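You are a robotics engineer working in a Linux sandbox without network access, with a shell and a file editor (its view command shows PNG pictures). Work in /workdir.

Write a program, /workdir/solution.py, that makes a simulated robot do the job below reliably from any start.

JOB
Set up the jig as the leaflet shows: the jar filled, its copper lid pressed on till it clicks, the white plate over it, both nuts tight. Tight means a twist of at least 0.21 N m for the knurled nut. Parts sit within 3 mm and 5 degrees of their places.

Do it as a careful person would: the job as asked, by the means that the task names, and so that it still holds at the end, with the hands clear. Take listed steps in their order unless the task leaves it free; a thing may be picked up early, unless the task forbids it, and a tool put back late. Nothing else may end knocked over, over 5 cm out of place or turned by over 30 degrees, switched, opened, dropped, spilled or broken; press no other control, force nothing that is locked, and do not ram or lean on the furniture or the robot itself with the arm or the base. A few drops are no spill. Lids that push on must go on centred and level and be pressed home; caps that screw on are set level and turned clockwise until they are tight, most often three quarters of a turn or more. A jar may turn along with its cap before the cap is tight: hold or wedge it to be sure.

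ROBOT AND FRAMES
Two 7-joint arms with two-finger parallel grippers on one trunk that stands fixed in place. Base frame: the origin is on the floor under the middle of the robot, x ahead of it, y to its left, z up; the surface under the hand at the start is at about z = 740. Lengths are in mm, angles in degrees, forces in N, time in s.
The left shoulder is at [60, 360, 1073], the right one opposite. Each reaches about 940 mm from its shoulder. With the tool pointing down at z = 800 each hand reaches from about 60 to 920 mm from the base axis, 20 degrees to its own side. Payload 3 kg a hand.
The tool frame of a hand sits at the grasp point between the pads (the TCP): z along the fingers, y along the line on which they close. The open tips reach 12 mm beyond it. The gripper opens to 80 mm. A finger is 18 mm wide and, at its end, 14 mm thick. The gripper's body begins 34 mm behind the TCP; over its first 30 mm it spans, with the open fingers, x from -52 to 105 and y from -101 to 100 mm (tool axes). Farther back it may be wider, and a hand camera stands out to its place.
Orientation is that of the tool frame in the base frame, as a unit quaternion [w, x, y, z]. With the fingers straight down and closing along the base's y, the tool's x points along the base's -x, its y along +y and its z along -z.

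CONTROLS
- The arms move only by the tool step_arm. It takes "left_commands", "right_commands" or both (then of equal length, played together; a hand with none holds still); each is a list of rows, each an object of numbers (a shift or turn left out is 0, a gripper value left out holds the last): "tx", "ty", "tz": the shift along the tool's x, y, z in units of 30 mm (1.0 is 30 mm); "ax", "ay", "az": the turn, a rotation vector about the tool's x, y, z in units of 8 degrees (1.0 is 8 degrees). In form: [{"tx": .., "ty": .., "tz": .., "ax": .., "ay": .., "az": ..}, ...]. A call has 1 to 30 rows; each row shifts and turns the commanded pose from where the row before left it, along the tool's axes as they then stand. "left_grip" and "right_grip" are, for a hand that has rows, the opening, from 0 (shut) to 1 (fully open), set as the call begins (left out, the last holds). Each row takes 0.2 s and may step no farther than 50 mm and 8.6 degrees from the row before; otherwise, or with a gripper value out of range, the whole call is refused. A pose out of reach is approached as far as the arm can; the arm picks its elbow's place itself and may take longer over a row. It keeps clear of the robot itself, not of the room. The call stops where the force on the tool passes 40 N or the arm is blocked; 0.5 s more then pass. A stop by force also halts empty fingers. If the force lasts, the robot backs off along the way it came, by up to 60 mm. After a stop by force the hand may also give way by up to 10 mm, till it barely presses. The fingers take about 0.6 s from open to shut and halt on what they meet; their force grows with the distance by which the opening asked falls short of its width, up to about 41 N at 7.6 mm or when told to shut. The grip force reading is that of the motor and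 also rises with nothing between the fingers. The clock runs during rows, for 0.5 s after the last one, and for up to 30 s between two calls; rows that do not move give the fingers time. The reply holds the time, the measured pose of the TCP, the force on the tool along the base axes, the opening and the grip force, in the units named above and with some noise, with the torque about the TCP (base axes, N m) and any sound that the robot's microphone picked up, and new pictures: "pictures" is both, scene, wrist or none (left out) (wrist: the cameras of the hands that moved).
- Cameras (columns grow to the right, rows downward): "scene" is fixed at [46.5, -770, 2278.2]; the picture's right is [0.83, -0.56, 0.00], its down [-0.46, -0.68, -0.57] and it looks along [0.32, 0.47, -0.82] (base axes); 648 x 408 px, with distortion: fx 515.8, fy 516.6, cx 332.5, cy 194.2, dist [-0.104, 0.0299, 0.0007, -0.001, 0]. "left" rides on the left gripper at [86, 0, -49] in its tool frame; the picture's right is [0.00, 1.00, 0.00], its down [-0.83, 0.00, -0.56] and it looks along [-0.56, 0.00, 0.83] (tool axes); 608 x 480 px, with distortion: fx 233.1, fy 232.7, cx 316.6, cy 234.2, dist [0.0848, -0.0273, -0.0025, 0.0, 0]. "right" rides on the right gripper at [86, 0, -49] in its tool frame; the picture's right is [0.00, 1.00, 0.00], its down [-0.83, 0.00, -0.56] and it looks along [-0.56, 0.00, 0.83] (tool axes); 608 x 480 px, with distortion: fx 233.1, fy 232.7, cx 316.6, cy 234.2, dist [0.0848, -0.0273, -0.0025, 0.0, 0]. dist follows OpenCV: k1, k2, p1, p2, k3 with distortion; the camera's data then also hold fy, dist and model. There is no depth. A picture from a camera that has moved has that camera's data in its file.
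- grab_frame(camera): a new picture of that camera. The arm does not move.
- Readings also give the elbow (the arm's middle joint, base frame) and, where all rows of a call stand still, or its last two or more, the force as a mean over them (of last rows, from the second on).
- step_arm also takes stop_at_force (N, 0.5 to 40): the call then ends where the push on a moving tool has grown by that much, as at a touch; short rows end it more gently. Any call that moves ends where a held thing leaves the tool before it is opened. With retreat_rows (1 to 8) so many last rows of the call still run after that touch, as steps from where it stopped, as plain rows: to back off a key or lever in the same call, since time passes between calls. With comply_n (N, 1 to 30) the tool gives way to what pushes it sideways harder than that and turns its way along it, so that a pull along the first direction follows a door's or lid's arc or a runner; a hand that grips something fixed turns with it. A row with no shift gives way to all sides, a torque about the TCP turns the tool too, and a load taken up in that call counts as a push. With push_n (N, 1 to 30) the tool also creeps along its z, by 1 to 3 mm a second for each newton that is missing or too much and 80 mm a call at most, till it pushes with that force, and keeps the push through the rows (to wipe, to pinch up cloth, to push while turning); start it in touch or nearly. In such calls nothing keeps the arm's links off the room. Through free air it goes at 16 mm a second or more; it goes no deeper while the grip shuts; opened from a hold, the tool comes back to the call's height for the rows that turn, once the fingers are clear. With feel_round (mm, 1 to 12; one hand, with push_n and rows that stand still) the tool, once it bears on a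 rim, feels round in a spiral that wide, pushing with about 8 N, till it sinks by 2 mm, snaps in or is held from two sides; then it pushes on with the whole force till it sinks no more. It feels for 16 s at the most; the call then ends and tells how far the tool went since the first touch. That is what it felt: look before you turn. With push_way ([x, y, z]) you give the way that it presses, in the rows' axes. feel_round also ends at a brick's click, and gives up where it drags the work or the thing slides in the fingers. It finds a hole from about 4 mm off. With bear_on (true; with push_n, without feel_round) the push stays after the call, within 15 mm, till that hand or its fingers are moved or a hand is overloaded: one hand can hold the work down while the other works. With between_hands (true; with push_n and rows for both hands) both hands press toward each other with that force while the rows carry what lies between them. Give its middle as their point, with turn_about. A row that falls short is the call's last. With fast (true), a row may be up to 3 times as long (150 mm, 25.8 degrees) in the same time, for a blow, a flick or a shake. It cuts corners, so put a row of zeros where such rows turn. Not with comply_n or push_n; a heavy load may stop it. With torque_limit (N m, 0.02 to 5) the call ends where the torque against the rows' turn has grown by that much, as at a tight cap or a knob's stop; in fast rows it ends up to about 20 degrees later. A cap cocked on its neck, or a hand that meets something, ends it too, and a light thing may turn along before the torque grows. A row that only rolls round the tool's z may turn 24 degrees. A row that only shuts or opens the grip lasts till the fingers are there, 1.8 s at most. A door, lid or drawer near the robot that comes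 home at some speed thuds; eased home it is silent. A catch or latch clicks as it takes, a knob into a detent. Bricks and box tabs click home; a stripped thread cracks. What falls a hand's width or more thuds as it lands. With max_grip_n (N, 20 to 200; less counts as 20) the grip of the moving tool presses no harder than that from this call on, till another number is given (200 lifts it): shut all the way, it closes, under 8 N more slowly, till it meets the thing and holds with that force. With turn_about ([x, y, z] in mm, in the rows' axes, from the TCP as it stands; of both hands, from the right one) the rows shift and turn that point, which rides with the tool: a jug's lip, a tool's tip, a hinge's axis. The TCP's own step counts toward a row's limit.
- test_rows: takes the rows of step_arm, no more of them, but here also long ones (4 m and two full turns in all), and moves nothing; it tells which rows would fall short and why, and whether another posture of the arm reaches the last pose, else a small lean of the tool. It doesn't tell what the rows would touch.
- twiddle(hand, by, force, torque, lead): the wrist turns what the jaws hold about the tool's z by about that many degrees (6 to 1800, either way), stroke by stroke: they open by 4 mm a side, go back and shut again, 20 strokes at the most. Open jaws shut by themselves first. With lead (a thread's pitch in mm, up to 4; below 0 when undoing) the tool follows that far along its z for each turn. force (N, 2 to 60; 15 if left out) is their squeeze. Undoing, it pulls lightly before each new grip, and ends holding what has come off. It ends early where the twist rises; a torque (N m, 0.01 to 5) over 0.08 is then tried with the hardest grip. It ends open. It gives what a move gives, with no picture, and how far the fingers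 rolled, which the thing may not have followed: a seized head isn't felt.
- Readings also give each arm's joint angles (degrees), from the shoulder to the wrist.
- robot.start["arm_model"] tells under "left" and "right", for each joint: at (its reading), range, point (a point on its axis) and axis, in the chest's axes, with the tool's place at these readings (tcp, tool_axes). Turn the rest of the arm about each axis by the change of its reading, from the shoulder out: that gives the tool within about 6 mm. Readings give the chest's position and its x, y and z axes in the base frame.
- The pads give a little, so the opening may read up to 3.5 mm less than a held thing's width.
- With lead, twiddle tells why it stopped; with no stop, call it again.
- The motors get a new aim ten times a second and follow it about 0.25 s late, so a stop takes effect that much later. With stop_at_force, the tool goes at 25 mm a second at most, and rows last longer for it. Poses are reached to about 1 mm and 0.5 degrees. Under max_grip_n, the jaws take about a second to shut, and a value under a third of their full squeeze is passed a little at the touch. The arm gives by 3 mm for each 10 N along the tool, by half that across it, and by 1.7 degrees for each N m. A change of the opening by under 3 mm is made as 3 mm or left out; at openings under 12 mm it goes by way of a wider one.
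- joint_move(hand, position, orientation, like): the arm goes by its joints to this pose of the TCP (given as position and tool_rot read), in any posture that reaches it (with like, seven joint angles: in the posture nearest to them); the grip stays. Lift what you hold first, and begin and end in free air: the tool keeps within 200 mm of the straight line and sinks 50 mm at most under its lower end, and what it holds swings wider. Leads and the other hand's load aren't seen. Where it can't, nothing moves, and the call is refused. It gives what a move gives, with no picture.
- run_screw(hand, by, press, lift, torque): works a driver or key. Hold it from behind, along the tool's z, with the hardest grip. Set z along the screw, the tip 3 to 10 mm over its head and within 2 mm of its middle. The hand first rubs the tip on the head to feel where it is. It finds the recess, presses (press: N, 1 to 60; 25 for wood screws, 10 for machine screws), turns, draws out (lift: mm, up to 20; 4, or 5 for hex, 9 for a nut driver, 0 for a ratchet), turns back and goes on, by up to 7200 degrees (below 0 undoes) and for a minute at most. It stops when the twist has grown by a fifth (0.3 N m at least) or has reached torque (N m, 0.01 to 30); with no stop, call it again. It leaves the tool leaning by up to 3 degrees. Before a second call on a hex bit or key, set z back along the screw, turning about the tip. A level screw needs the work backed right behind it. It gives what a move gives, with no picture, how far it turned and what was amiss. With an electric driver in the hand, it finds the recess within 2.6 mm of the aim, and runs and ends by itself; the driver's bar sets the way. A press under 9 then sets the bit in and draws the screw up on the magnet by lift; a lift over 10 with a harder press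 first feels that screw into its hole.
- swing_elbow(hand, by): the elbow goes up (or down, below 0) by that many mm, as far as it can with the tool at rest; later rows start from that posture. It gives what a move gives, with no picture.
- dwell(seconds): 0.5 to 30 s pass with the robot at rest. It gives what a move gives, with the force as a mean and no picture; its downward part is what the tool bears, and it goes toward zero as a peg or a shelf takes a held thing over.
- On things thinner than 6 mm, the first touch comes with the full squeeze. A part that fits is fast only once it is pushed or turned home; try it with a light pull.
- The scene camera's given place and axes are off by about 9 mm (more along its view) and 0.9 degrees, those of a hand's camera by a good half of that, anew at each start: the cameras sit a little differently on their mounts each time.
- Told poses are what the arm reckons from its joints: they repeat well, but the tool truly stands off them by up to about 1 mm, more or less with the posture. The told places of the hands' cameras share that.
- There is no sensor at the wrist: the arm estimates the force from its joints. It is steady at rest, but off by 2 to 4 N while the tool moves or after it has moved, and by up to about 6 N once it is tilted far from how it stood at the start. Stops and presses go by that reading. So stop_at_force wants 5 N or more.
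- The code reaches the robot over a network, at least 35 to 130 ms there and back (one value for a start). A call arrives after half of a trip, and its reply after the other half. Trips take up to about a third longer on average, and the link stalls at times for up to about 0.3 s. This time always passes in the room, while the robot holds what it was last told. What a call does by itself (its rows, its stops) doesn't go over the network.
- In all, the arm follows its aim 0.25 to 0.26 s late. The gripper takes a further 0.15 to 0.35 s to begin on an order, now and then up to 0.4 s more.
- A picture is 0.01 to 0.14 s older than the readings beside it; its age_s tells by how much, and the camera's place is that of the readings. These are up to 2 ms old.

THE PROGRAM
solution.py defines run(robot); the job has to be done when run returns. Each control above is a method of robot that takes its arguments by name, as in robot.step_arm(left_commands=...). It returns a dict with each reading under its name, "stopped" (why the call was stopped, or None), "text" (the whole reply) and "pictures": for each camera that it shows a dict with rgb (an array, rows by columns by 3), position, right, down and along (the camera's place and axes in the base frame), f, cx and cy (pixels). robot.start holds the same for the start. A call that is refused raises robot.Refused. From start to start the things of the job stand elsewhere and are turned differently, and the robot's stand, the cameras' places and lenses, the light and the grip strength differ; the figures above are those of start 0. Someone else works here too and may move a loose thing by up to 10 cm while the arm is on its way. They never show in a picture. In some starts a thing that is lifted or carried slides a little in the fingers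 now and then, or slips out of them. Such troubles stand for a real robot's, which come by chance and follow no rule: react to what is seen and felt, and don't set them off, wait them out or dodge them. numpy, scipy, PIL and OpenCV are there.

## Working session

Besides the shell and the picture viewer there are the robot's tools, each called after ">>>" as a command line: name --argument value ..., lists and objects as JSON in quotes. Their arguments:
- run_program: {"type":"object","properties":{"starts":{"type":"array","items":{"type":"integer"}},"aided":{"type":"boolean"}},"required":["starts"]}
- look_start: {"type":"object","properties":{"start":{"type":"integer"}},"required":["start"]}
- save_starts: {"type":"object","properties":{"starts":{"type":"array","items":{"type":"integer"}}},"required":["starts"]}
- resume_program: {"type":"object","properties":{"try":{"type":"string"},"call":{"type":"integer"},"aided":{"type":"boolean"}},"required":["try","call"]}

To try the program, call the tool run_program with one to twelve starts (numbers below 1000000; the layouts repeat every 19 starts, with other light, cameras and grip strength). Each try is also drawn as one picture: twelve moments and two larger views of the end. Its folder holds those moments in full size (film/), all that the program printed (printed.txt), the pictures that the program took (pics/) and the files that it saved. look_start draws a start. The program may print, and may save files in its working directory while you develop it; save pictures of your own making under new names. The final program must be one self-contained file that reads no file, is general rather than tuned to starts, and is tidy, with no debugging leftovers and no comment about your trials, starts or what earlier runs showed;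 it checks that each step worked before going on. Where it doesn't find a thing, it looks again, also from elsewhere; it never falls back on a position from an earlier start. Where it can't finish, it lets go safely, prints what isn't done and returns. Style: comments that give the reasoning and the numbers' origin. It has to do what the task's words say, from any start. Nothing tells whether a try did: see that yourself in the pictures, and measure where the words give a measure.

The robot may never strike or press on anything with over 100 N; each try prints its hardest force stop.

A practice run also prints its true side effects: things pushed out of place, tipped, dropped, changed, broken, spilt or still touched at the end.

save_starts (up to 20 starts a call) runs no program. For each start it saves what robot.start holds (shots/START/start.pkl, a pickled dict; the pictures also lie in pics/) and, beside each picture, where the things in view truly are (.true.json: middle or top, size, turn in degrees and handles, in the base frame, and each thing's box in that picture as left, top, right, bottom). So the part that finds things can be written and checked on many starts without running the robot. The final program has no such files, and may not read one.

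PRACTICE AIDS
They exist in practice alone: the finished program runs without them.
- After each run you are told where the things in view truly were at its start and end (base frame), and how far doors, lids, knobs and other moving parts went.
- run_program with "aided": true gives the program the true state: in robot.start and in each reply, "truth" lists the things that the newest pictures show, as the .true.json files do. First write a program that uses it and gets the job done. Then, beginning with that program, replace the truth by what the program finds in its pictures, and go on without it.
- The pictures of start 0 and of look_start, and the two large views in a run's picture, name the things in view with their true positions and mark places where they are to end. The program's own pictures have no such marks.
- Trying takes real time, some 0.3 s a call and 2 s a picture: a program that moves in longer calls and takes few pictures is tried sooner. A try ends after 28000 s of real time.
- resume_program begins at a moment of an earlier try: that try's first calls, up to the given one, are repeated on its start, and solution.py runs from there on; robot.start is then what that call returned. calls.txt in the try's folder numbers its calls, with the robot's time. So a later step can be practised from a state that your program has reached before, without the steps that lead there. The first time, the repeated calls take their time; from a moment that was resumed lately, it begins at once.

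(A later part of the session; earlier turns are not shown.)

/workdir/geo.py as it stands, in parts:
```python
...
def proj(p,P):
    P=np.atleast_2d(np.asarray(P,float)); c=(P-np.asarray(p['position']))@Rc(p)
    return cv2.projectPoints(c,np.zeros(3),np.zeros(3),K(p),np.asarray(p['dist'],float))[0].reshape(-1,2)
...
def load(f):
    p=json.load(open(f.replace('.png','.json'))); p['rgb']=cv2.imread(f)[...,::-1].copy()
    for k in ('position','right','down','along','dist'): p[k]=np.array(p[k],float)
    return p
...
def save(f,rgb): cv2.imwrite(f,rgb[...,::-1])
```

View /workdir/v/a.png

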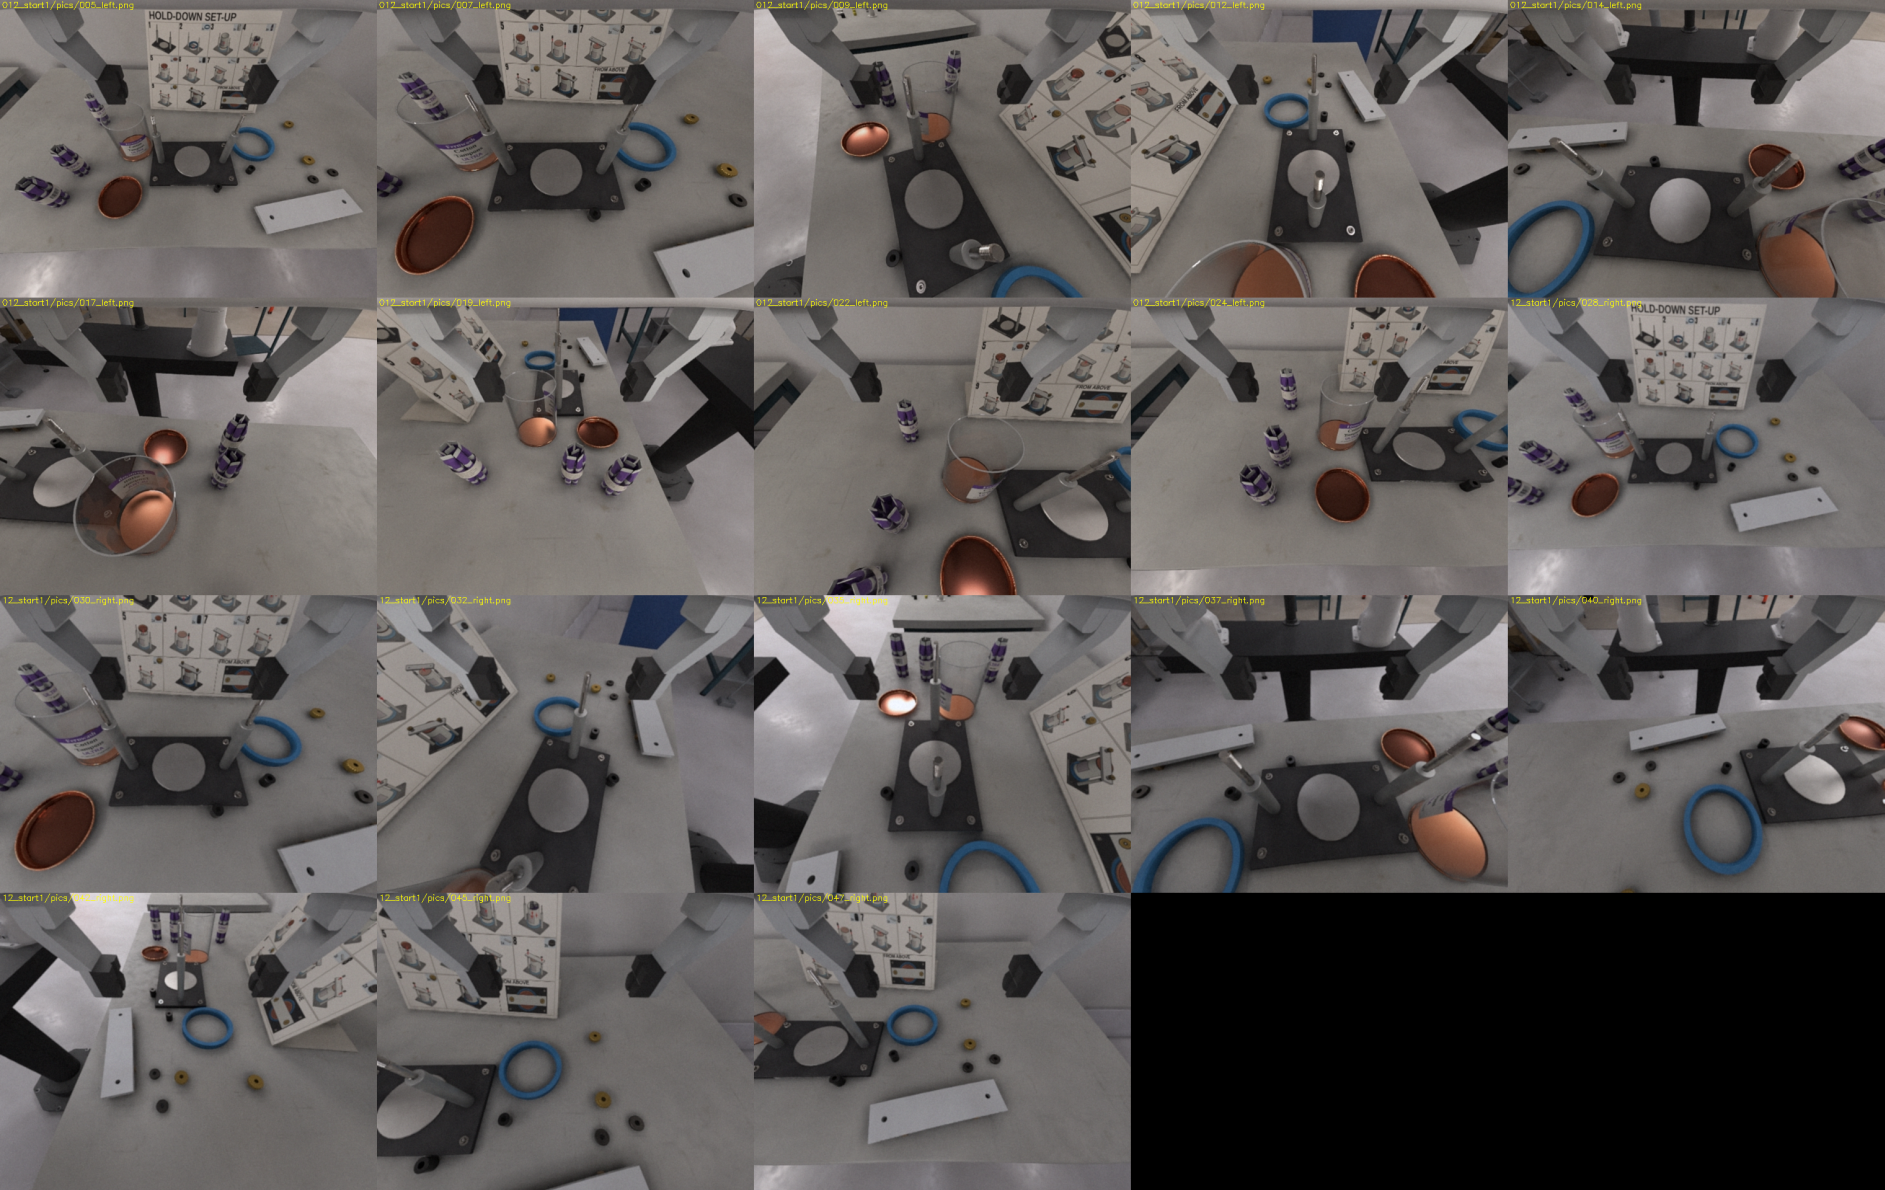

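```bash
mkdir -p /workdir/src; cd /workdir
cat > src/p1.py <<'E'
"""Set up the hold-down jig: ring, jar, three bundles, lid, spacers, plate, washers, nuts.

Lengths are in mm, angles in degrees, forces in N, all in the robot's base frame.
"""
import itertools

import cv2
import numpy as np
from scipy.ndimage import gaussian_filter1d, map_coordinates
from scipy.optimize import least_squares
from scipy.spatial.transform import Rotation

# ---------------------------------------------------------------------------
# Sizes. The parts are the same at every start; they were measured with the
# calibrated hand cameras and with the jaws. Heights count from the floor.
# ---------------------------------------------------------------------------
TABLE = 740.0
BASE_HALF = (78.5, 125.5)       # the jig's black base, half sizes
BASE_TOP = TABLE + 12
DISC_RADIUS, DISC_TOP = 54.5, TABLE + 16
POST_Y, POST_RADIUS, SHOULDER = 96.0, 10.0, TABLE + 137.5
STUD_RADIUS, STUD_TOP = 4.0, TABLE + 196

# radius and height of the round parts
SIZE = {"ring": (67.0, 18.0), "jar": (54.5, 142.0), "bundle": (21.0, 110.0),
        "lid": (55.5, 14.0), "spacer": (10.0, 25.0), "washer": (12.0, 8.0),
        "nut": (15.0, 17.0)}
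RING_WALL = 11.2
PLATE_HALF, PLATE_THICK, REST_HEIGHT = (120.0, 29.0), 10.0, 14.0

UP = np.array([0.0, 0.0, 1.0])
CAMERA_IN_TOOL = np.array([86.0, 0.0, -49.0])


class Failed(Exception):
    """A step could not be done."""


# ---------------------------------------------------------------------------
# Geometry
# ---------------------------------------------------------------------------
def turn(vector):
    """Rotation matrix of a rotation vector in degrees."""
    return Rotation.from_rotvec(np.asarray(vector, float), degrees=True).as_matrix()


def heading(yaw):
    return np.array([np.cos(np.radians(yaw)), np.sin(np.radians(yaw)), 0.0])


def tool_axes(yaw, pitch=0.0):
    """Fingers down. The camera looks along heading(yaw); pitch leans the fingers that way."""
    return turn([0, 0, yaw]) @ turn([0, -pitch, 0]) @ np.diag([-1.0, 1.0, -1.0])


def at(point, z):
    return np.array([point[0], point[1], z], float)


def apart(a, b):
    """Distance over the table."""
    return float(np.hypot(a[0] - b[0], a[1] - b[1]))


def unit(v):
    v = np.asarray(v, float)
    return v / (np.linalg.norm(v, axis=-1, keepdims=True) + 1e-9)


def wrap(angle, period=360.0):
    return (angle + period / 2) % period - period / 2


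# An edge is three arrays: its points, its tangents and the directions to its outside.
def line(a, b, outside, n):
    a, b = np.asarray(a, float), np.asarray(b, float)
    steps = (np.arange(n)[:, None] + 0.5) / n
    return a + steps * (b - a), np.tile(unit(b - a), (n, 1)), np.tile(unit(outside), (n, 1))


def circle(centre, radius, n, first=0.0, last=360.0, axes=np.eye(3)):
    a = np.radians(first + (last - first) * (np.arange(n) + 0.5) / n)
    out = np.c_[np.cos(a), np.sin(a), 0 * a] @ axes.T
    return centre + radius * out, np.c_[-np.sin(a), np.cos(a), 0 * a] @ axes.T, out


def join(*edges):
    return tuple(np.vstack(part) for part in zip(*edges))
E
cat > src/p2.py <<'E'


# ---------------------------------------------------------------------------
# Pictures
# ---------------------------------------------------------------------------
class View:
    """One picture of a hand camera, with the camera's place corrected by its mount."""

    def __init__(self, picture, mount=np.zeros(6)):
        self.picture = picture
        self.rgb = picture["rgb"].astype(np.float32)
        self.told_place = np.array(picture["position"], float)
        told = np.array([picture["right"], picture["down"], picture["along"]], float).T
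        self.told_axes = Rotation.from_matrix(told).as_matrix()
        self.focal = np.array([picture["f"], picture.get("fy", picture["f"])])
        self.centre = np.array([picture["cx"], picture["cy"]])
        self.dist = np.array(picture.get("dist", np.zeros(5)), float)
        self.grey = self.rgb.mean(2)
        self.maps = {}
        self.set_mount(mount)

    def set_mount(self, mount):
        """mount: the shift (mm) and the turn (degrees) of the camera, in its own axes."""
        self.place = self.told_place + self.told_axes @ mount[:3]
        self.axes = self.told_axes @ turn(mount[3:])

    def project(self, points):
        c = (np.asarray(points, float) - self.place) @ self.axes
        depth = np.maximum(c[..., 2], 1.0)
        x, y = c[..., 0] / depth, c[..., 1] / depth
        k1, k2, p1, p2, k3 = self.dist
        r2 = np.minimum(x * x + y * y, 3.2)     # the lens model folds back beyond the corners
        gain = 1 + r2 * (k1 + r2 * (k2 + r2 * k3))
        u = x * gain + 2 * p1 * x * y + p2 * (r2 + 2 * x * x)
        v = y * gain + p1 * (r2 + 2 * y * y) + 2 * p2 * x * y
        return np.stack([u, v], -1) * self.focal + self.centre

    def rays(self, pixels):
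        lens = np.array([[self.focal[0], 0, self.centre[0]],
                         [0, self.focal[1], self.centre[1]], [0, 0, 1]])
        flat = cv2.undistortPointsIter(np.asarray(pixels, float).reshape(-1, 1, 2), lens,
                                       self.dist, None, None, (3, 30, 1e-6)).reshape(-1, 2)
        return unit(np.c_[flat, np.ones(len(flat))] @ self.axes.T)

    def inside(self, pixels, margin=4):
        rows, columns = self.grey.shape
        u, v = pixels[..., 0], pixels[..., 1]
        return (u > margin) & (v > margin) & (u < columns - 1 - margin) & (v < rows - 1 - margin)


def sample(image, pixels):
    return map_coordinates(image, [pixels[..., 1], pixels[..., 0]], order=1, mode="nearest")


def normals(view, edge):
    """Where an edge falls in the picture, and its outward normals there."""
    points, tangents, outsides = edge
    pixels = view.project(points)
    t = unit(view.project(points + 0.2 * tangents) - pixels)
    n = np.c_[-t[:, 1], t[:, 0]]
    n *= np.sign(np.sum(n * (view.project(points + 0.2 * outsides) - pixels), 1))[:, None]
    return pixels, n


def find_edge(view, image, edge, sign, reach):
    """Search across an edge for the steepest step within `reach` pixels.

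    sign is +1 where the image rises toward the outside, -1 where it falls, 0 for either.
    Gives the places found, the normals and the steepness (per pixel; 0 where there is none).
    """
    pixels, n = normals(view, edge)
    t = np.c_[n[:, 1], -n[:, 0]]
    s = np.arange(-reach - 2, reach + 2.01, 0.5)
    grid = (pixels[:, None, None] + s[None, :, None, None] * n[:, None, None]
            + np.array([-1.0, 0.0, 1.0])[None, None, :, None] * t[:, None, None])
    slope = 2 * gaussian_filter1d(sample(image, grid).mean(2), 1.4, axis=1, order=1, mode="nearest")
    slope = slope * sign if sign else np.abs(slope)
    k = np.argmax(slope[:, 4:-4], 1) + 4
    i = np.arange(len(k))
    before, peak, after = slope[i, k - 1], slope[i, k], slope[i, k + 1]
    between = np.clip(0.25 * (before - after) / np.minimum(before - 2 * peak + after, -1e-9), -0.5, 0.5)
    valid = (peak >= before) & (peak >= after) & view.inside(pixels)
    return pixels + (s[k] + between)[:, None] * n, n, peak * valid


def misfit(view, edge, found):
    """How far (pixels) the places found lie outside the edge."""
    return np.sum((found[0] - view.project(edge[0])) * found[1], 1)


def top_view(view, image, grid, z):
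    """The picture as seen from straight above on the plane at height z, and where it is valid."""
    pixels = view.project(np.dstack([grid, np.full(grid.shape[:2], z)])).astype(np.float32)
    return cv2.remap(image, pixels[..., 0], pixels[..., 1], cv2.INTER_LINEAR), pixels


def table_grid(x_range, y_range, step):
    return np.dstack(np.meshgrid(np.arange(*x_range, step), np.arange(*y_range, step), indexing="ij"))


def kernel_grid(half, step):
    n = int(half / step)
    return table_grid((-n * step, n * step + 1e-6), (-n * step, n * step + 1e-6), step)


# ---------------------------------------------------------------------------
# The jig, and how each camera sits on its mount
# ---------------------------------------------------------------------------
WORK_X, WORK_Y = (440.0, 1100.0), (-700.0, 700.0)    # all that the arms can reach on the table


class Jig:
    def __init__(self, x, y, yaw, rise=0.0):
        self.centre, self.yaw, self.rise = np.array([x, y, 0.0]), yaw, rise
        self.front, self.side = -heading(yaw), heading(yaw + 90)

    def post(self, side):
        """side is +1 for the left post and -1 for the right one."""
        return self.centre + side * POST_Y * self.side

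    def edges(self, eye):
        """The steps between black and pale that show the jig from `eye`, with their signs."""
        edges = []
        # The base's top edges are rounded; their outline runs about 2 mm under its top.
        middle = at(self.centre, BASE_TOP - 2 + self.rise)
        for out, along, (a, b) in ((self.front, self.side, BASE_HALF), (self.side, self.front, BASE_HALF[::-1])):
            for sign in (1, -1):
                m = middle + sign * a * out
                edges.append((line(m - (b - 8) * along, m + (b - 8) * along, sign * out, 24), 1,
                              (eye - m) @ (sign * out) < -10))
        far = np.degrees(np.arctan2(*(self.centre - eye)[1::-1]))
        edges.append((circle(at(self.centre, DISC_TOP + self.rise), DISC_RADIUS, 40, far - 110, far + 110), -1, True))
        return edges


def spot_jig(view):
    """The jig's rough place from one picture: a dark oblong with a pale disc in its middle."""
    step = 4.0
    grid, k = table_grid(WORK_X, WORK_Y, step), kernel_grid(150, step)
    flat, pixels = top_view(view, np.log(view.grey + 10), grid, BASE_TOP)
    seen = view.inside(pixels)
    flat = np.where(seen, flat, np.median(flat[seen])).astype(np.float32)
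    best = (0.0, None)
    for yaw in range(-45, 46, 3):
        x, y = k @ heading(yaw)[:2], k @ heading(yaw + 90)[:2]
        black = (abs(x) < BASE_HALF[0]) & (abs(y) < BASE_HALF[1]) & (np.hypot(x, y) > DISC_RADIUS)
        score = cv2.matchTemplate(flat, 1 - black.astype(np.float32), cv2.TM_CCOEFF_NORMED)
        i, j = np.unravel_index(np.argmax(score), score.shape)
        if score[i, j] > best[0]:
            best = (score[i, j], Jig(*grid[i + len(k) // 2, j + len(k) // 2], yaw))
    return best


def pad_edges(opening=80.0):
    """Outline of the two black pads in the tool frame, as the hand's own camera sees it."""
    edges = []
    for side in (1, -1):
        def p(x, y, z):
            return np.array([x, side * (opening / 2 + y), z])
        edges += [line(p(PAD[0], 2, PAD[1]), p(PAD[0], 6.5, PAD[1]), [0, 0, 1], 8),
                  line(p(10.2, PAD[2], 6), p(10.8, PAD[3], -5), [0, side, 0], 12),
                  line(p(7, PAD[4], -7), p(-5, PAD[5], -7), [0, side, 0], 10),
                  line(p(PAD[6], 1.5, -7), p(PAD[6], 6, -7), [-1, 0, 0], 8),
                  line(p(-5, PAD[7], -7), p(0, PAD[7], -7), [0, -side, 0], 6)]
    return join(*edges)


PAD = np.array([10, 8.0, 8.3, 8.2, 7.3, 7.3, -7.4, 0.0])


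def in_tool_frame(picture, rgb):
    """The same camera, but placed in the tool frame (the axes that the task gives)."""
    sin, cos = 0.5625, 0.8268
    return View(dict(picture, rgb=rgb, position=CAMERA_IN_TOOL, right=[0, 1, 0],
                     down=[-cos, 0, -sin], along=[-sin, 0, cos]))


def calibrate(pictures):
    """Find a camera's mount, and the jig, from pictures of the jig taken all round it.

    The pads (10 cm from the lens) mostly tell the camera's shift, the jig (30 cm) its turn.
    Gives the mount, the jig, and the share of the edges that fit within a pixel.
    """
    # Only the fingers stay put from picture to picture, so the median shows them alone.
    own = in_tool_frame(pictures[0], np.median([p["rgb"] for p in pictures], 0))
    pads = pad_edges()
    soft = cv2.GaussianBlur(np.log(own.grey + 10), (0, 0), 1.5)
    _, n = normals(own, pads)
    # The mount is off by some 5 mm, more along the view: try shifts to three times that.
    shifts = np.array(list(itertools.product(np.arange(-14, 14.1), np.arange(-14, 14.1), np.arange(-20, 21, 2))))
    pixels = own.project(pads[0] - (shifts @ own.axes.T)[:, None])
    contrast = np.minimum(sample(soft, pixels + 2.5 * n) - sample(soft, pixels - 2.5 * n), 0.6).mean(1)
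    mount = np.r_[shifts[np.argmax(contrast)], 0, 0, 0]

    views = [View(p, mount) for p in pictures]
    spots = sorted((spot_jig(v) for v in views), key=lambda s: -s[0])[:3]
    x = np.r_[mount, np.median([[*j.centre[:2], j.yaw] for _, j in spots], 0), 0, 0, np.zeros(3 * len(views))]

    def unpack(x):
        own.set_mount(x[:6])
        for view, slip in zip(views, x[11:].reshape(-1, 3)):
            view.set_mount(x[:6])
            view.place = view.place + slip
        jig = Jig(*x[6:10])
        return [(own, pads, 1, True)] + [(v, *e) for v in views for e in jig.edges(v.told_place)]

    for reach in (7, 4, 2, 2):
        found = [find_edge(v, v.grey, edge, sign, reach) for v, edge, sign, _ in unpack(x)]
        used = [(f[2] > 4) & m[3] for f, m in zip(found, unpack(x))]

        def errors(x):
            # x[10]: blur and gamma move every edge toward the dark side by the same few tenths of a pixel.
            return np.concatenate([(misfit(v, edge, f) - sign * x[10])[ok]
                                   for (v, edge, sign, _), f, ok in zip(unpack(x), found, used)])

        def residuals(x):
            e, scale = errors(x), reach / 5
            # Each told pose is off by a few tenths of a mm; edge points on one line err together.
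            return np.r_[np.sign(e) * scale * np.sqrt(np.log1p((e / scale) ** 2)), 1.5 * x[11:], 0.3 * x[9]]

        x = least_squares(residuals, x, max_nfev=8).x
    wanted = sum(len(f[2]) * m[3] for f, m in zip(found, unpack(x)))
    calibrate.dbg = x, unpack, found, used
    return x[:6], Jig(*x[6:10]), np.sum(np.abs(errors(x)) < 1) / wanted
E
cat > dev.py <<'E'
import glob,json,sys,pickle,time
src=''.join(open(f).read() for f in sorted(glob.glob('/workdir/src/p*.py')))
open('/workdir/v/_all.py','w').write(src)
exec(compile(src,'/workdir/v/_all.py','exec'))
import geo
np.set_printoptions(suppress=True,linewidth=200,precision=2)
def pics(run,h): return [geo.load(f) for f in sorted(glob.glob(f'/workdir/runs/{run}/pics/*_{h}.png')) if '/000_' not in f]
def truth_of(s):
    out={}
    for c in('scene','left','right'):
        for t in json.load(open(f'/workdir/shots/{s%19}/pics/000_{c}.true.json'))['things']: out[t['name'],tuple(t['centre'])]=t
    return list(out.values())
def draw(v,curves,z=1,box=None,gain=1.3,img=None):
    im=np.clip((v.rgb if img is None else img)*gain,0,255).astype(np.uint8)
    if box is None: box=(0,0,im.shape[1],im.shape[0])
    x0,y0,x1,y1=[int(a) for a in box]
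    im=cv2.warpAffine(im,np.array([[z,0,-x0*z],[0,z,-y0*z]],float),((x1-x0)*z,(y1-y0)*z),flags=cv2.INTER_CUBIC)
    for P in curves:
        for u in (v.project(P) if P.shape[1]==3 else P):
            if np.all(np.abs(u)<1e4): cv2.circle(im,(int(round((u[0]-x0)*z)),int(round((u[1]-y0)*z))),1 if z>1 else 0,(255,0,0) if P.shape[1]==3 else (0,255,0),-1)
    return im[::-1,::-1].copy()
def sheet(ims,cols,f='/workdir/v/a.png',scale=1):
    h=max(i.shape[0] for i in ims);w=max(i.shape[1] for i in ims);M=np.zeros((-(-len(ims)//cols)*h,cols*w,3),np.uint8)
    for k,i in enumerate(ims): M[k//cols*h:k//cols*h+i.shape[0],k%cols*w:k%cols*w+i.shape[1]]=i if i.ndim==3 else i[...,None]
    if scale!=1: M=cv2.resize(M,None,fx=scale,fy=scale,interpolation=cv2.INTER_AREA)
    geo.save(f,M)
E
cat > t2.py <<'E'
from dev import *
C={}
for s in range(1,13):
    for h in('left','right'):
        t=time.time();P=pics(f'012_start{s}',h)[:5];m,j,q=calibrate(P);x,unpack,found,used=calibrate.dbg
        M=unpack(x);e=misfit(*M[0][:2],found[0])-x[10];k=np.cumsum([0]+[8,12,10,8,6]*2)
        C[s,h]=(m,j)
        print(s,h[0],m,x[6:11],round(q,2),'slip',x[11:].std().round(2),np.array([np.median(e[a:b]) for a,b in zip(k,k[1:])]).round(1),round(time.time()-t,1))
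pickle.dump({k:(m,(*j.centre[:2],j.yaw,j.rise)) for k,(m,j) in C.items()},open('v/cal.pkl','wb'))
E
python t2.py
```

```text
1 l [ 4.58  0.87 -1.31 -0.26 -0.43  0.2 ] [736.85  51.24   0.17  -0.23  -0.11] 0.86 slip 0.18 [-0.1 -0.   0.1 -0.6  1.7  0.1 -0.3  0.3 -1.2  2. ] 2.1
1 r [ 4.64  4.22  4.45  0.48 -0.25  0.06] [739.43  51.27  -0.04  -0.74  -0.19] 0.83 slip 0.14 [-0.  -0.2  0.2 -0.5  2.7  0.1 -0.3  0.2 -1.1 -0.2] 1.9
2 l [ 0.65 -0.43  1.49 -0.09 -0.06 -0.2 ] [737.46  49.74   0.12  -0.49  -0.1 ] 0.91 slip 0.2 [ 0.2 -0.2  0.4 -0.8 -0.2  0.  -0.2  0.4 -0.4  2.6] 2.1
2 r [-1.   -2.05 -6.91 -0.08 -0.02  0.29] [739.23  50.49  -0.13  -0.84  -0.26] 0.9 slip 0.17 [-0.  -0.2  0.4 -0.7 -1.3  0.1 -0.1  0.2 -0.9  2.6] 2.0
3 l [  1.26  -1.33 -12.25   0.54   0.21  -0.28] [738.64  49.83   0.11  -0.21  -0.08] 0.92 slip 0.22 [-0.  -0.   0.2 -0.4 -1.6 -0.  -0.1  0.2 -0.8  2.4] 2.0
3 r [ 3.86  2.26  1.38  0.03  0.26 -0.66] [740.05  50.53  -0.04  -0.46  -0.11] 0.88 slip 0.11 [ 0.1 -0.2  0.3 -0.4 -0.2  0.1 -0.3  0.3 -0.6 -1. ] 1.8
4 l [-0.13 -3.45  0.07 -0.1   0.32  0.31] [739.24  52.07   0.21   0.43  -0.05] 0.9 slip 0.12 [ 0.1 -0.1  0.8 -0.2 -1.1  0.1 -0.3  0.6 -0.1  1. ] 2.0
4 r [-0.38  2.9   1.69  0.59  0.87  0.08] [738.68  50.86   0.    -1.45  -0.03] 0.87 slip 0.22 [ 0.  -0.3  0.4 -0.6 -2.3  0.1 -0.2  0.2 -1.  -1.8] 2.0
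5 l [-3.3   5.58  3.94  0.59  0.3   0.54] [742.17  50.98   0.22   0.6   -0.11] 0.89 slip 0.07 [ 0.1 -0.3  0.2 -1.1 -1.6  0.  -0.2  0.2 -0.8  2.6] 2.0
5 r [ -3.06   2.27 -11.06   0.1    0.11  -0.36] [739.78  49.59   0.02  -1.04  -0.23] 0.9 slip 0.16 [-0.1 -0.1  0.2 -0.7  1.9 -0.1 -0.   0.1 -0.8  2.7] 1.8
6 l [ 2.85  0.79 -4.27  0.06  0.73 -0.4 ] [742.42  49.19   0.03   1.2   -0.05] 0.92 slip 0.16 [ 0.1 -0.1  0.2 -0.6  1.9 -0.  -0.3  0.2 -0.5  2.3] 2.0
6 r [ 3.86 -1.15  0.59 -0.22  0.    0.02] [739.98  49.47  -0.16  -1.54  -0.08] 0.9 slip 0.1 [ 0.1 -0.2  0.6 -0.3 -0.8  0.2 -0.3  0.3 -0.8  1.8] 2.0
7 l [  1.74   1.73 -10.85  -0.43  -0.12   0.04] [738.96  51.48   0.14   0.27  -0.2 ] 0.91 slip 0.16 [-0.1 -0.   0.2 -0.6 -1.6 -0.1 -0.   0.2 -0.6  2.4] 1.8
7 r [-2.66  0.36  1.76  0.21  0.26 -0.26] [740.38  51.02   0.01  -0.12  -0.15] 0.89 slip 0.13 [ 0.1 -0.3  0.8 -0.2 -0.4  0.  -0.2  0.4 -0.8 -0.8] 1.9
8 l [-3.69 -4.27 -7.7   0.23 -0.12 -0.37] [740.71  49.26   0.12   0.01  -0.1 ] 0.92 slip 0.19 [ 0.1 -0.1  0.6 -0.3 -0.9 -0.  -0.2  0.3 -0.5  1.4] 2.0
8 r [-0.4  -1.57 -2.74  0.12  0.03  0.12] [739.3   49.88   0.01  -1.29  -0.05] 0.9 slip 0.11 [ 0.1 -0.2  0.5 -0.2  1.1  0.1 -0.2  0.4 -0.5 -1.6] 1.9
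9 l [ 4.48 -3.97  7.   -0.14  0.55  0.24] [738.04  50.7    0.21   0.82   0.  ] 0.88 slip 0.15 [ 0.2 -0.1  1.2 -0.1 -0.1  0.2 -0.3  1.2 -0.1 -1.8] 2.1
9 r [ 0.53  3.51 -0.01  0.39 -0.3  -0.38] [739.39  50.03  -0.05  -1.58  -0.16] 0.88 slip 0.1 [ 0.  -0.3  0.2 -0.7 -0.3  0.1 -0.1  0.2 -1.  -0.7] 2.0
10 l [  6.31   4.57 -12.32   0.49   0.46  -0.44] [738.23  50.44   0.11  -0.12  -0.17] 0.91 slip 0.13 [-0.2  0.   0.  -0.7  2.7 -0.2 -0.1  0.1 -0.5  2.3] 2.0
10 r [-6.35  4.6   1.04  0.42 -0.38  0.01] [740.73  50.25  -0.04   0.12  -0.11] 0.9 slip 0.13 [ 0.1 -0.3  0.4 -0.7 -0.1 -0.  -0.1  0.1 -0.7  2.6] 2.0
11 l [-3.01  4.48 -5.11 -0.02 -0.11  0.61] [741.25  51.16   0.13   0.17  -0.04] 0.92 slip 0.11 [ 0.  -0.1  0.2 -0.4 -1.2 -0.1 -0.1  0.1 -0.6  2.3] 1.9
11 r [-1.9   3.3  -3.1   0.55  0.21 -0.15] [740.27  49.07  -0.16  -1.15  -0.22] 0.89 slip 0.11 [ 0.1 -0.3  0.3 -0.8 -1.9 -0.1 -0.1  0.1 -1.1  2.2] 2.1
12 l [ 1.47 -3.11 -5.16 -0.17  0.19 -0.31] [738.35  49.55   0.23   0.24  -0.1 ] 0.91 slip 0.14 [ 0.1 -0.2  0.4 -0.5 -1.4  0.1 -0.3  0.4 -0.3 -0.9] 1.9
12 r [ -3.68   1.08 -12.63   0.2   -0.22   0.28] [739.71  50.31  -0.01  -1.35  -0.17] 0.91 slip 0.19 [-0.1 -0.   0.2 -0.7 -2.3 -0.1  0.   0.1 -0.7  0.1] 1.9
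```

```bash
cd /workdir; python - <<'E'
import re
s=open('src/p2.py').read()
a=s.index("        edges += [line(p(PAD[0]");b=s.index("def in_tool_frame")
s=s[:a]+'''        edges += [line(p(10, 2, 8), p(10, 6.5, 8), [0, 0, 1], 10),
                  line(p(10.2, 8.22, 6), p(10.8, 8.12, -5), [0, side, 0], 14),
                  line(p(7, 7.45, -7), p(-5, 7.45, -7), [0, side, 0], 10),
                  line(p(-7, 1.5, -7), p(-7, 6, -7), [-1, 0, 0], 8)]
    return join(*edges)


'''+s[b:]
open('src/p2.py','w').write(s)
E
sed -i 's/\[8,12,10,8,6\]/[10,14,10,8]/' t2.py; python t2.py | cut -c1-150 | awk 'NR%4==1'
cat > t3.py <<'E'
from dev import *
C=pickle.load(open('v/cal.pkl','rb'))
import matplotlib
E
python -c "import matplotlib" ; cat > t3.py <<'E'
from dev import *
C=pickle.load(open('v/cal.pkl','rb'))
D={}
for s in range(1,13):
    T=truth_of(s)
    for h in('left','right'):
        for p in pics(f'012_start{s}',h):
            v=View(p,C[s,h][0]);g=table_grid((540,900),(-450,550),10.);f,px=top_view(v,v.rgb,g,740);ok=v.inside(px)&(px[...,1]<310)
            w=np.median(f[ok],0);im=cv2.GaussianBlur(v.rgb,(0,0),.8)/w
            D.setdefault('table',[]).append(w/w[1]*[1,w[1],1])
            for t in T:
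                n=t['name'];c=np.array(t['centre'],float);z0,z1=t['foot_top_z'];d=unit(at(v.place-c,0))
                if 'ring' in n:P=circle(at(c,z1),61,12)[0]
                elif 'jar' in n:P=circle(at(c,744),30,12)[0]
                elif 'lid' in n:P=circle(at(c,744),30,12)[0]
                elif 'bundle' in n:P=np.array([at(c+20*d,z) for z in (750,760,770,825,835,840)])
                elif 'rest' in n:continue
                elif 'plate' in n:P=circle(at(c,z1),20,12)[0]
                else:P=circle(at(c,z1),t['size'][0]/2-3.5,12)[0]
                px=v.project(P)
                if not(v.inside(px).all() and px[:,1].max()<310) or np.linalg.norm(v.place-c)>480:continue
                q=np.median([sample(im[...,k],px) for k in range(3)],1)+.08
                D.setdefault(n,[]).append([np.log(q.mean()/1.08),np.log(q[0]/q[1]),np.log(q[2]/q[1])])
for n,a in D.items(): print(n,len(a),*np.percentile(a,[2,15,50,85,98],axis=0).T)
E
python t3.py
```

```text
1 l [ 4.54  0.88 -1.36 -0.26 -0.42  0.17] [736.86  51.25   0.2   -0.18  -0.11] 0.89 slip 0.17 [-0.1  0.2 -0.2  0.1 -0.1 -0.1  0.1 -0.5] 1.8
3 l [  1.2   -1.33 -12.29   0.54   0.23  -0.32] [738.65  49.84   0.15  -0.19  -0.07] 0.94 slip 0.22 [ 0.   0.2 -0.1  0.1 -0.1  0.1 -0.  -0.2] 1.6
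5 l [-3.26  5.6   3.87  0.58  0.29  0.57] [742.16  50.96   0.19   0.68  -0.11] 0.92 slip 0.07 [-0.1 -0.1  0.1 -0.2 -0.1  0.1 -0.  -0. ] 1.7
7 l [  1.76   1.75 -10.89  -0.43  -0.13   0.05] [738.96  51.47   0.13   0.31  -0.2 ] 0.93 slip 0.15 [-0.2  0.2 -0.1  0.  -0.1  0.2 -0.1  0. ] 1.6
9 l [ 4.5  -3.91  7.21 -0.11  0.54  0.26] [738.02  50.68   0.19   0.61   0.  ] 0.92 slip 0.15 [ 0.4 -0.1  0.2  0.1  0.5 -0.3  0.1 -0. ] 1.8
11 l [-3.    4.47 -5.17 -0.02 -0.11  0.61] [741.25  51.15   0.12   0.19  -0.04] 0.93 slip 0.1 [-0.   0.2 -0.1  0.2 -0.1  0.1 -0.2  0. ] 1.6
table 216 [0.94 0.99 1.02 1.07 1.12] [ 97.26 104.98 117.06 129.83 149.22] [0.89 0.92 0.97 1.02 1.04]
sample jar 102 [-0.52 -0.26 -0.14  0.01  0.14] [0.01 0.06 0.31 0.35 0.39] [-0.25 -0.22 -0.16 -0.    0.11]
black spacer 267 [-1.37 -1.24 -1.01 -0.48 -0.23] [-0.03 -0.01  0.    0.02  0.04] [-0.04 -0.01  0.01  0.03  0.05]
copper sample lid 121 [-1.14 -1.03 -0.87 -0.45  0.32] [0.14 0.42 0.47 0.5  0.51] [-0.23 -0.2  -0.18 -0.14 -0.07]
nest ring 64 [-0.34 -0.31 -0.24 -0.16 -0.12] [-0.56 -0.54 -0.5  -0.45 -0.38] [0.24 0.28 0.31 0.32 0.33]
thick washer 140 [-1.18 -1.05 -0.81 -0.44 -0.28] [0.01 0.01 0.03 0.04 0.06] [-0.07 -0.05 -0.04 -0.02 -0.01]
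knurled nut 104 [-0.59 -0.49 -0.33 -0.17  0.4 ] [0.13 0.15 0.17 0.18 0.19] [-0.58 -0.54 -0.5  -0.43 -0.3 ]
white hold-down plate 96 [0.24 0.29 0.34 0.41 0.46] [-0.04 -0.03 -0.02 -0.01 -0.01] [0.01 0.02 0.03 0.04 0.04]
sample bundle 141 [-1.22 -0.85 -0.62 -0.42 -0.28] [0.02 0.06 0.17 0.26 0.31] [0.09 0.18 0.39 0.52 0.57]Traceback (most recent call last):
  File "<string>", line 1, in <module>
    import matplotlib
ModuleNotFoundError: No module named 'matplotlib'
```

```bash
cd /workdir; cat > src/p3.py <<'E'


# ---------------------------------------------------------------------------
# Finding the parts
# ---------------------------------------------------------------------------
COLOUR = {"ring": "blue", "jar": "copper", "lid": "copper", "bundle": "purple", "spacer": "dark",
          "washer": "dark", "nut": "brass", "plate": "white"}
HOLE_RADIUS = 4.6


class Part:
    """A part standing upright: the middle of its foot, and for the plate its long way."""

    def __init__(self, kind, foot, yaw=0.0):
        self.kind, self.foot, self.yaw = kind, np.array(foot, float), yaw
        self.radius, self.height = SIZE.get(kind, (PLATE_HALF[0], PLATE_THICK))

    def __str__(self):
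        return f"{self.kind} at ({self.foot[0]:.0f}, {self.foot[1]:.0f})"

    def covers(self, points, margin=0.0):
        d = np.asarray(points)[..., :2] - self.foot[:2]
        if self.kind != "plate":
            return np.linalg.norm(d, axis=-1) < self.radius + margin
        return ((abs(d @ heading(self.yaw)[:2]) < PLATE_HALF[0] + margin)
                & (abs(d @ heading(self.yaw + 90)[:2]) < PLATE_HALF[1] + margin))


def own_fingers(pixels):
    """The pixels that the open fingers may fill, whatever the mount's error."""
    return (pixels[..., 1] > 305) & (abs(pixels[..., 0] - 316) > 70) | (pixels[..., 1] > 445)


def colour_map(view, name):
    """How much of a colour each pixel shows, about 0 for none and 1 for a part of that colour.

    Light and colour cast differ, so colours are taken relative to the grey table. Then the logs
    of red/green and blue/green are: ring -0.5, 0.3; lid 0.47, -0.18; jar floor 0.31, -0.16;
    nut 0.17, -0.5; bundle 0.25, 0.5. The log of brightness is -0.9 for black parts and 0.34
    for the plate.
    """
    if not view.maps:
        flat, pixels = top_view(view, view.rgb, table_grid((530, 930), (-500, 560), 8.0), TABLE)
        table = flat[view.inside(pixels) & ~own_fingers(pixels)]
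        if len(table) < 100:
            table = view.rgb[:300:4, ::4].reshape(-1, 3)
        # Most of what is darker than the table's upper third is shadow or jig.
        low, high = np.percentile(table.sum(1), (50, 80))
        grey = np.median(table[(table.sum(1) >= low) & (table.sum(1) <= high)], 0)
        r, g, b = cv2.split(cv2.GaussianBlur(view.rgb, (0, 0), 0.7) / grey.astype(np.float32) + 0.08)
        u, v, bright = np.log(r / g), np.log(b / g), (r + g + b) / 3.24
        neutral = np.clip(2 - np.hypot(u, v) / 0.13, 0, 1)
        view.maps = {"blue": -u / 0.45,
                     "purple": np.minimum(u / 0.15, v / 0.35),
                     "copper": np.minimum.reduce([u / 0.28, (0.06 - v) / 0.15, (u + 0.6 * v) / 0.15]),
                     "brass": (-v - u) / 0.3,
                     "dark": (0.9 - bright) / 0.45 * neutral,
                     "white": (bright - 1) / 0.3 * neutral,
                     "bright": bright}
    return view.maps[name]


def mean_top_view(views, name, grid, z):
    """The mean over the views: only what truly lies at height z comes out at full strength."""
    total, weight = np.zeros(grid.shape[:2], np.float32), np.full(grid.shape[:2], 1e-3, np.float32)
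    for view in views:
        flat, pixels = top_view(view, np.clip(colour_map(view, name), 0, 1), grid, z)
        drop = view.place[2] - z
        steep = drop / np.sqrt(drop ** 2 + np.sum((grid - view.place[:2]) ** 2, -1))
        w = (view.inside(pixels) & ~own_fingers(pixels)) * steep ** 2
        total += w * flat
        weight += w
    return total / weight * (weight > 0.15)


def band_mean(image, step, inner, outer, mask=None):
    """The mean of an image between two radii round each of its cells."""
    r = np.linalg.norm(kernel_grid(outer, step), axis=-1)
    k = ((r >= inner) & (r <= outer)).astype(np.float32)
    mask = np.ones_like(image) if mask is None else mask.astype(np.float32)
    return cv2.filter2D(image * mask, -1, k) / np.maximum(cv2.filter2D(mask, -1, k), 0.3 * k.sum())


def peaks(score, grid, least, spacing, most=6):
    score, found = score.copy(), []
    while len(found) < most and score.max() > least:
        i = np.unravel_index(np.argmax(score), score.shape)
        found.append((float(score[i]), grid[i]))
        score[np.linalg.norm(grid - grid[i], axis=-1) < spacing] = -1
    return found


def silhouette(foot, radius, height, eye, foot_radius=None):
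    """The outline of an upright cylinder: the far half of its top, its sides, the near half of its foot."""
    away = np.degrees(np.arctan2(foot[1] - eye[1], foot[0] - eye[0]))
    spread = np.degrees(np.arccos(-min(radius / max(apart(foot, eye), 1e-3), 1.0)))
    spread = 180 - spread if False else spread
    n = int(np.clip(radius, 14, 40))
    top = foot + height * UP
    foot_radius = foot_radius or radius
    edges = [circle(top, radius, n, away - spread, away + spread),
             circle(foot, foot_radius, n, away + spread, away + 360 - spread)]
    for out in (heading(away - spread), heading(away + spread)):
        edges.append(line(foot + foot_radius * out, top + radius * out, out, int(np.clip(height / 4, 2, 16))))
    return edges


def outline(part, eye):
    """The edges at which a part's colour ends as seen from `eye`."""
    foot, radius, height = part.foot, part.radius, part.height
    if part.kind == "plate":
        top, along, across = foot + height * UP, heading(part.yaw), heading(part.yaw + 90)
        edges = []
        for s in (1, -1):
            hole = circle(top + s * POST_Y * along, HOLE_RADIUS, 24)
            edges.append((hole[0], hole[1], -hole[2]))
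            for out, way, (a, b) in ((along, across, PLATE_HALF), (across, along, PLATE_HALF[::-1])):
                m = top + s * a * out
                edges.append(line(m - (b - 6) * way, m + (b - 6) * way, s * out, int(b / 4)))
        return join(*edges)
    if part.kind == "jar":
        return circle(foot + JAR_FLOOR * UP, radius - 2, 60)
    if part.kind == "bundle":
        return join(*silhouette(foot + 10 * UP, radius, 80, eye)[2:], *silhouette(foot + 12 * UP, radius, 80, eye)[2:])
    return join(*silhouette(foot, radius, height, eye))


JAR_FLOOR = 4.0


def spot_parts(views, kind, area, free):
    """Likely places of one kind of part standing on the table, best first, with scores of 0 to 1."""
    step = 2.0
    grid = table_grid(*area, step)
    free, name = free(grid), COLOUR[kind]

    def level(height):
        return mean_top_view(views, name, grid, TABLE + height)

    if kind == "plate":
        flat, k, best = level(REST_HEIGHT + PLATE_THICK), kernel_grid(140, step), []
        for yaw in range(0, 180, 3):
            shape = Part(kind, (0, 0, 0), yaw)
            inner, outer = shape.covers(k), shape.covers(k, 14) & ~shape.covers(k, 3)
            score = cv2.filter2D(flat, -1, (inner / inner.sum() - outer / outer.sum()).astype(np.float32))
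            best += [(s, Part(kind, at(p, TABLE + REST_HEIGHT), yaw)) for s, p in peaks(score * free, grid, 0.4, 100, 1)]
        return sorted(best, key=lambda b: -b[0])[:1]
    radius = SIZE[kind][0]
    if kind == "ring":
        flat = level(12)
        score = band_mean(flat, step, radius - 10, radius - 1) - band_mean(flat, step, 0, radius - 22)
    elif kind == "bundle":      # purple above and below its white band
        score = np.sqrt(np.prod([np.maximum(band_mean(level(h), step, 0, radius - 3), 0) for h in (22, 88)], 0))
    else:
        flat = level({"jar": JAR_FLOOR, "spacer": 12}.get(kind, SIZE[kind][1] / 2))
        score = band_mean(flat, step, 0, radius - 1) - band_mean(flat, step, radius + 8, radius + 16, free)
    return [(s, Part(kind, at(p, TABLE))) for s, p in peaks(score * free, grid, 0.15, 1.7 * radius)]
E
cat > t4.py <<'E'
from dev import *
C=pickle.load(open('v/cal.pkl','rb'))
for s in map(int,sys.argv[1:]):
    T=truth_of(s);t0=time.time()
    V=[View(p,C[s,h][0]) for h in('left','right') for p in pics(f'012_start{s}',h)]
    J=Jig(*C[s,'right'][1])
    free=lambda g:~((abs(g[...,0]-740)<80)&(abs(g[...,1]-50)<127))
    for k in COLOUR:
        o=[]
        for sc,p in spot_parts(V,k,(WORK_X,WORK_Y),free):
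            t=min([t for t in T if 'rest' not in t['name']],key=lambda t:apart(t['centre'],p.foot));d=apart(t['centre'],p.foot)
            o.append(f"{sc:.2f}:"+(f"{t['name'].split()[-1]}{d:.0f}" if d<12 else f"?{p.foot[0]:.0f},{p.foot[1]:.0f}"))
        print(s,k,*o)
    print(time.time()-t0)
g=table_grid(WORK_X,WORK_Y,2.)
sheet([(mean_top_view(V,n,g,740+z)[::-1,::-1]*255).astype(np.uint8) for n,z in(('dark',4),('dark',20),('white',24),('copper',4),('purple',88),('purple',22))],2)
E
python t4.py 1 4 8
```

```text
1 ring 0.87:ring2 0.17:?926,-146
1 jar 0.87:lid4 0.59:jar3
1 lid 0.92:lid4 0.58:jar5
1 bundle 0.63:bundle9 0.55:bundle5 0.53:bundle1 0.20:?730,404 0.18:?610,370 0.15:?646,432
1 spacer 0.81:washer5 0.76:spacer2 0.76:washer5 0.75:spacer3 0.68:?988,-164 0.67:?994,-92
1 washer 0.97:washer1 0.94:washer1 0.76:spacer0 0.74:spacer2 0.57:?1002,-94 0.54:?996,-162
1 nut 0.93:nut0 0.90:nut1 0.40:?862,-182 0.37:?870,-156 0.37:?816,-214 0.35:?788,-210
1 plate 0.84:plate2
5.164309740066528
4 ring 0.90:ring3 0.20:?546,-700 0.19:?924,-204 0.18:?922,-70
4 jar 0.89:lid5 0.62:jar1
4 lid 0.93:lid3 0.60:jar1
4 bundle 0.62:bundle4 0.61:bundle3 0.58:bundle1 0.21:?646,492 0.19:?692,432 0.18:?724,496
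4 spacer 0.77:spacer1 0.76:washer5 0.76:spacer3 0.75:washer5 0.67:?980,-158 0.66:?990,-236
4 washer 0.91:washer3 0.90:washer1 0.76:spacer1 0.75:spacer1 0.57:?998,-230 0.57:?820,-58
4 nut 0.94:nut1 0.94:nut1 0.41:?886,-156 0.37:?866,-186 0.36:?822,-200 0.34:?882,-112
4 plate 0.79:plate2
4.737173557281494
8 ring 0.92:ring2 0.16:?928,-188 0.15:?834,-302
8 jar 0.91:lid1 0.63:jar0
8 lid 0.95:lid1 0.60:jar2
8 bundle 0.63:bundle4 0.58:bundle2 0.56:bundle4 0.20:?718,426 0.19:?638,444 0.19:?606,380
8 spacer 0.81:spacer2 0.78:spacer1 0.70:?458,-680 0.64:?1018,-180 0.63:?1008,-110 0.62:?994,-8
8 washer 0.82:washer2 0.77:spacer2 0.77:spacer1 0.70:washer1 0.70:?440,-428 0.55:?672,178
8 nut 0.92:nut2 0.89:nut1 0.37:?874,-196 0.36:?846,-240 0.34:?788,-134 0.34:?872,-170
8 plate 0.80:plate2
3.9069254398345947
```

View /workdir/v/a.png

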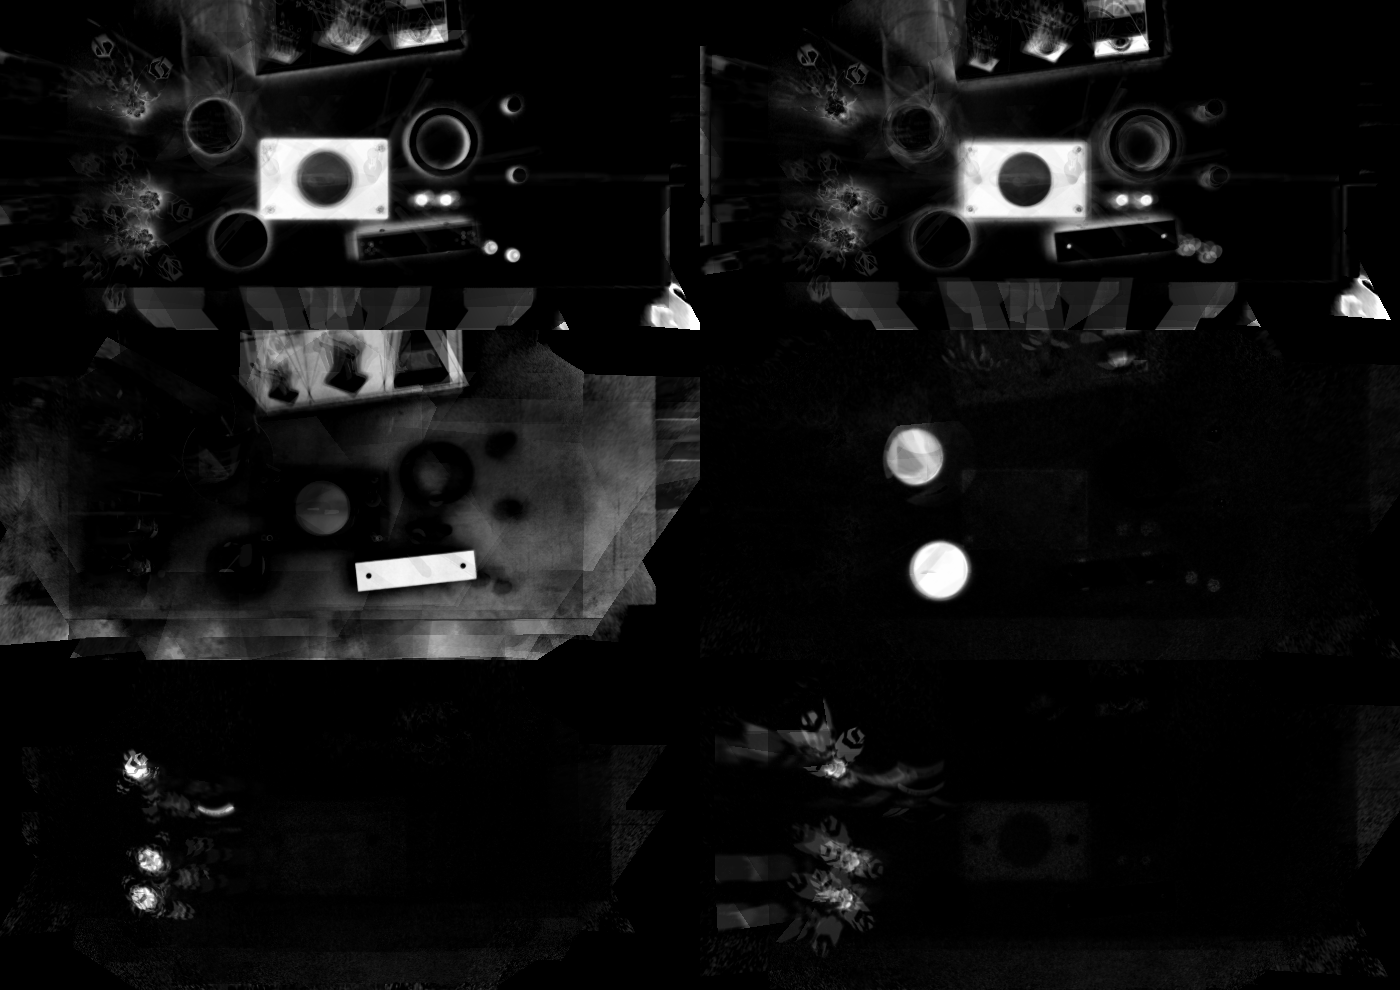

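```bash
cd /workdir; cat > t5.py <<'E'
from dev import *
C=pickle.load(open('v/cal.pkl','rb'))
ims=[]
s=4;T=truth_of(s);V=[View(p,C[s,'left'][0]) for p in pics(f'012_start{s}','left')]
def crop(v,c,r,curves,img=None):
    u=v.project(c);k=int(r*233/np.linalg.norm(v.place-c)*1.25);z=max(1,round(150/k))
    return cv2.resize(draw(v,curves,z,(u[0]-k,u[1]-k,u[0]+k,u[1]+k),1.5,img),(300,300))
for name,kind,r,ks in(('bundle','bundle',50,(5,6,7,8,2)),('lid','lid',60,(3,5,6,7,8)),('jar','jar',90,(1,5,6,7,8))):
    t=[t for t in T if name in t['name']][-1];p=Part(kind,at(t['centre'],740))
    for k in ks:
        v=V[k];ims.append(crop(v,np.array(t['centre']),r,[outline(p,v.place)[0][::2]]+([circle(p.foot+142*UP,54,24)[0]] if kind=='jar' else [])))
sheet(ims,5)
E
python t5.py
```

```text
(no output)
```

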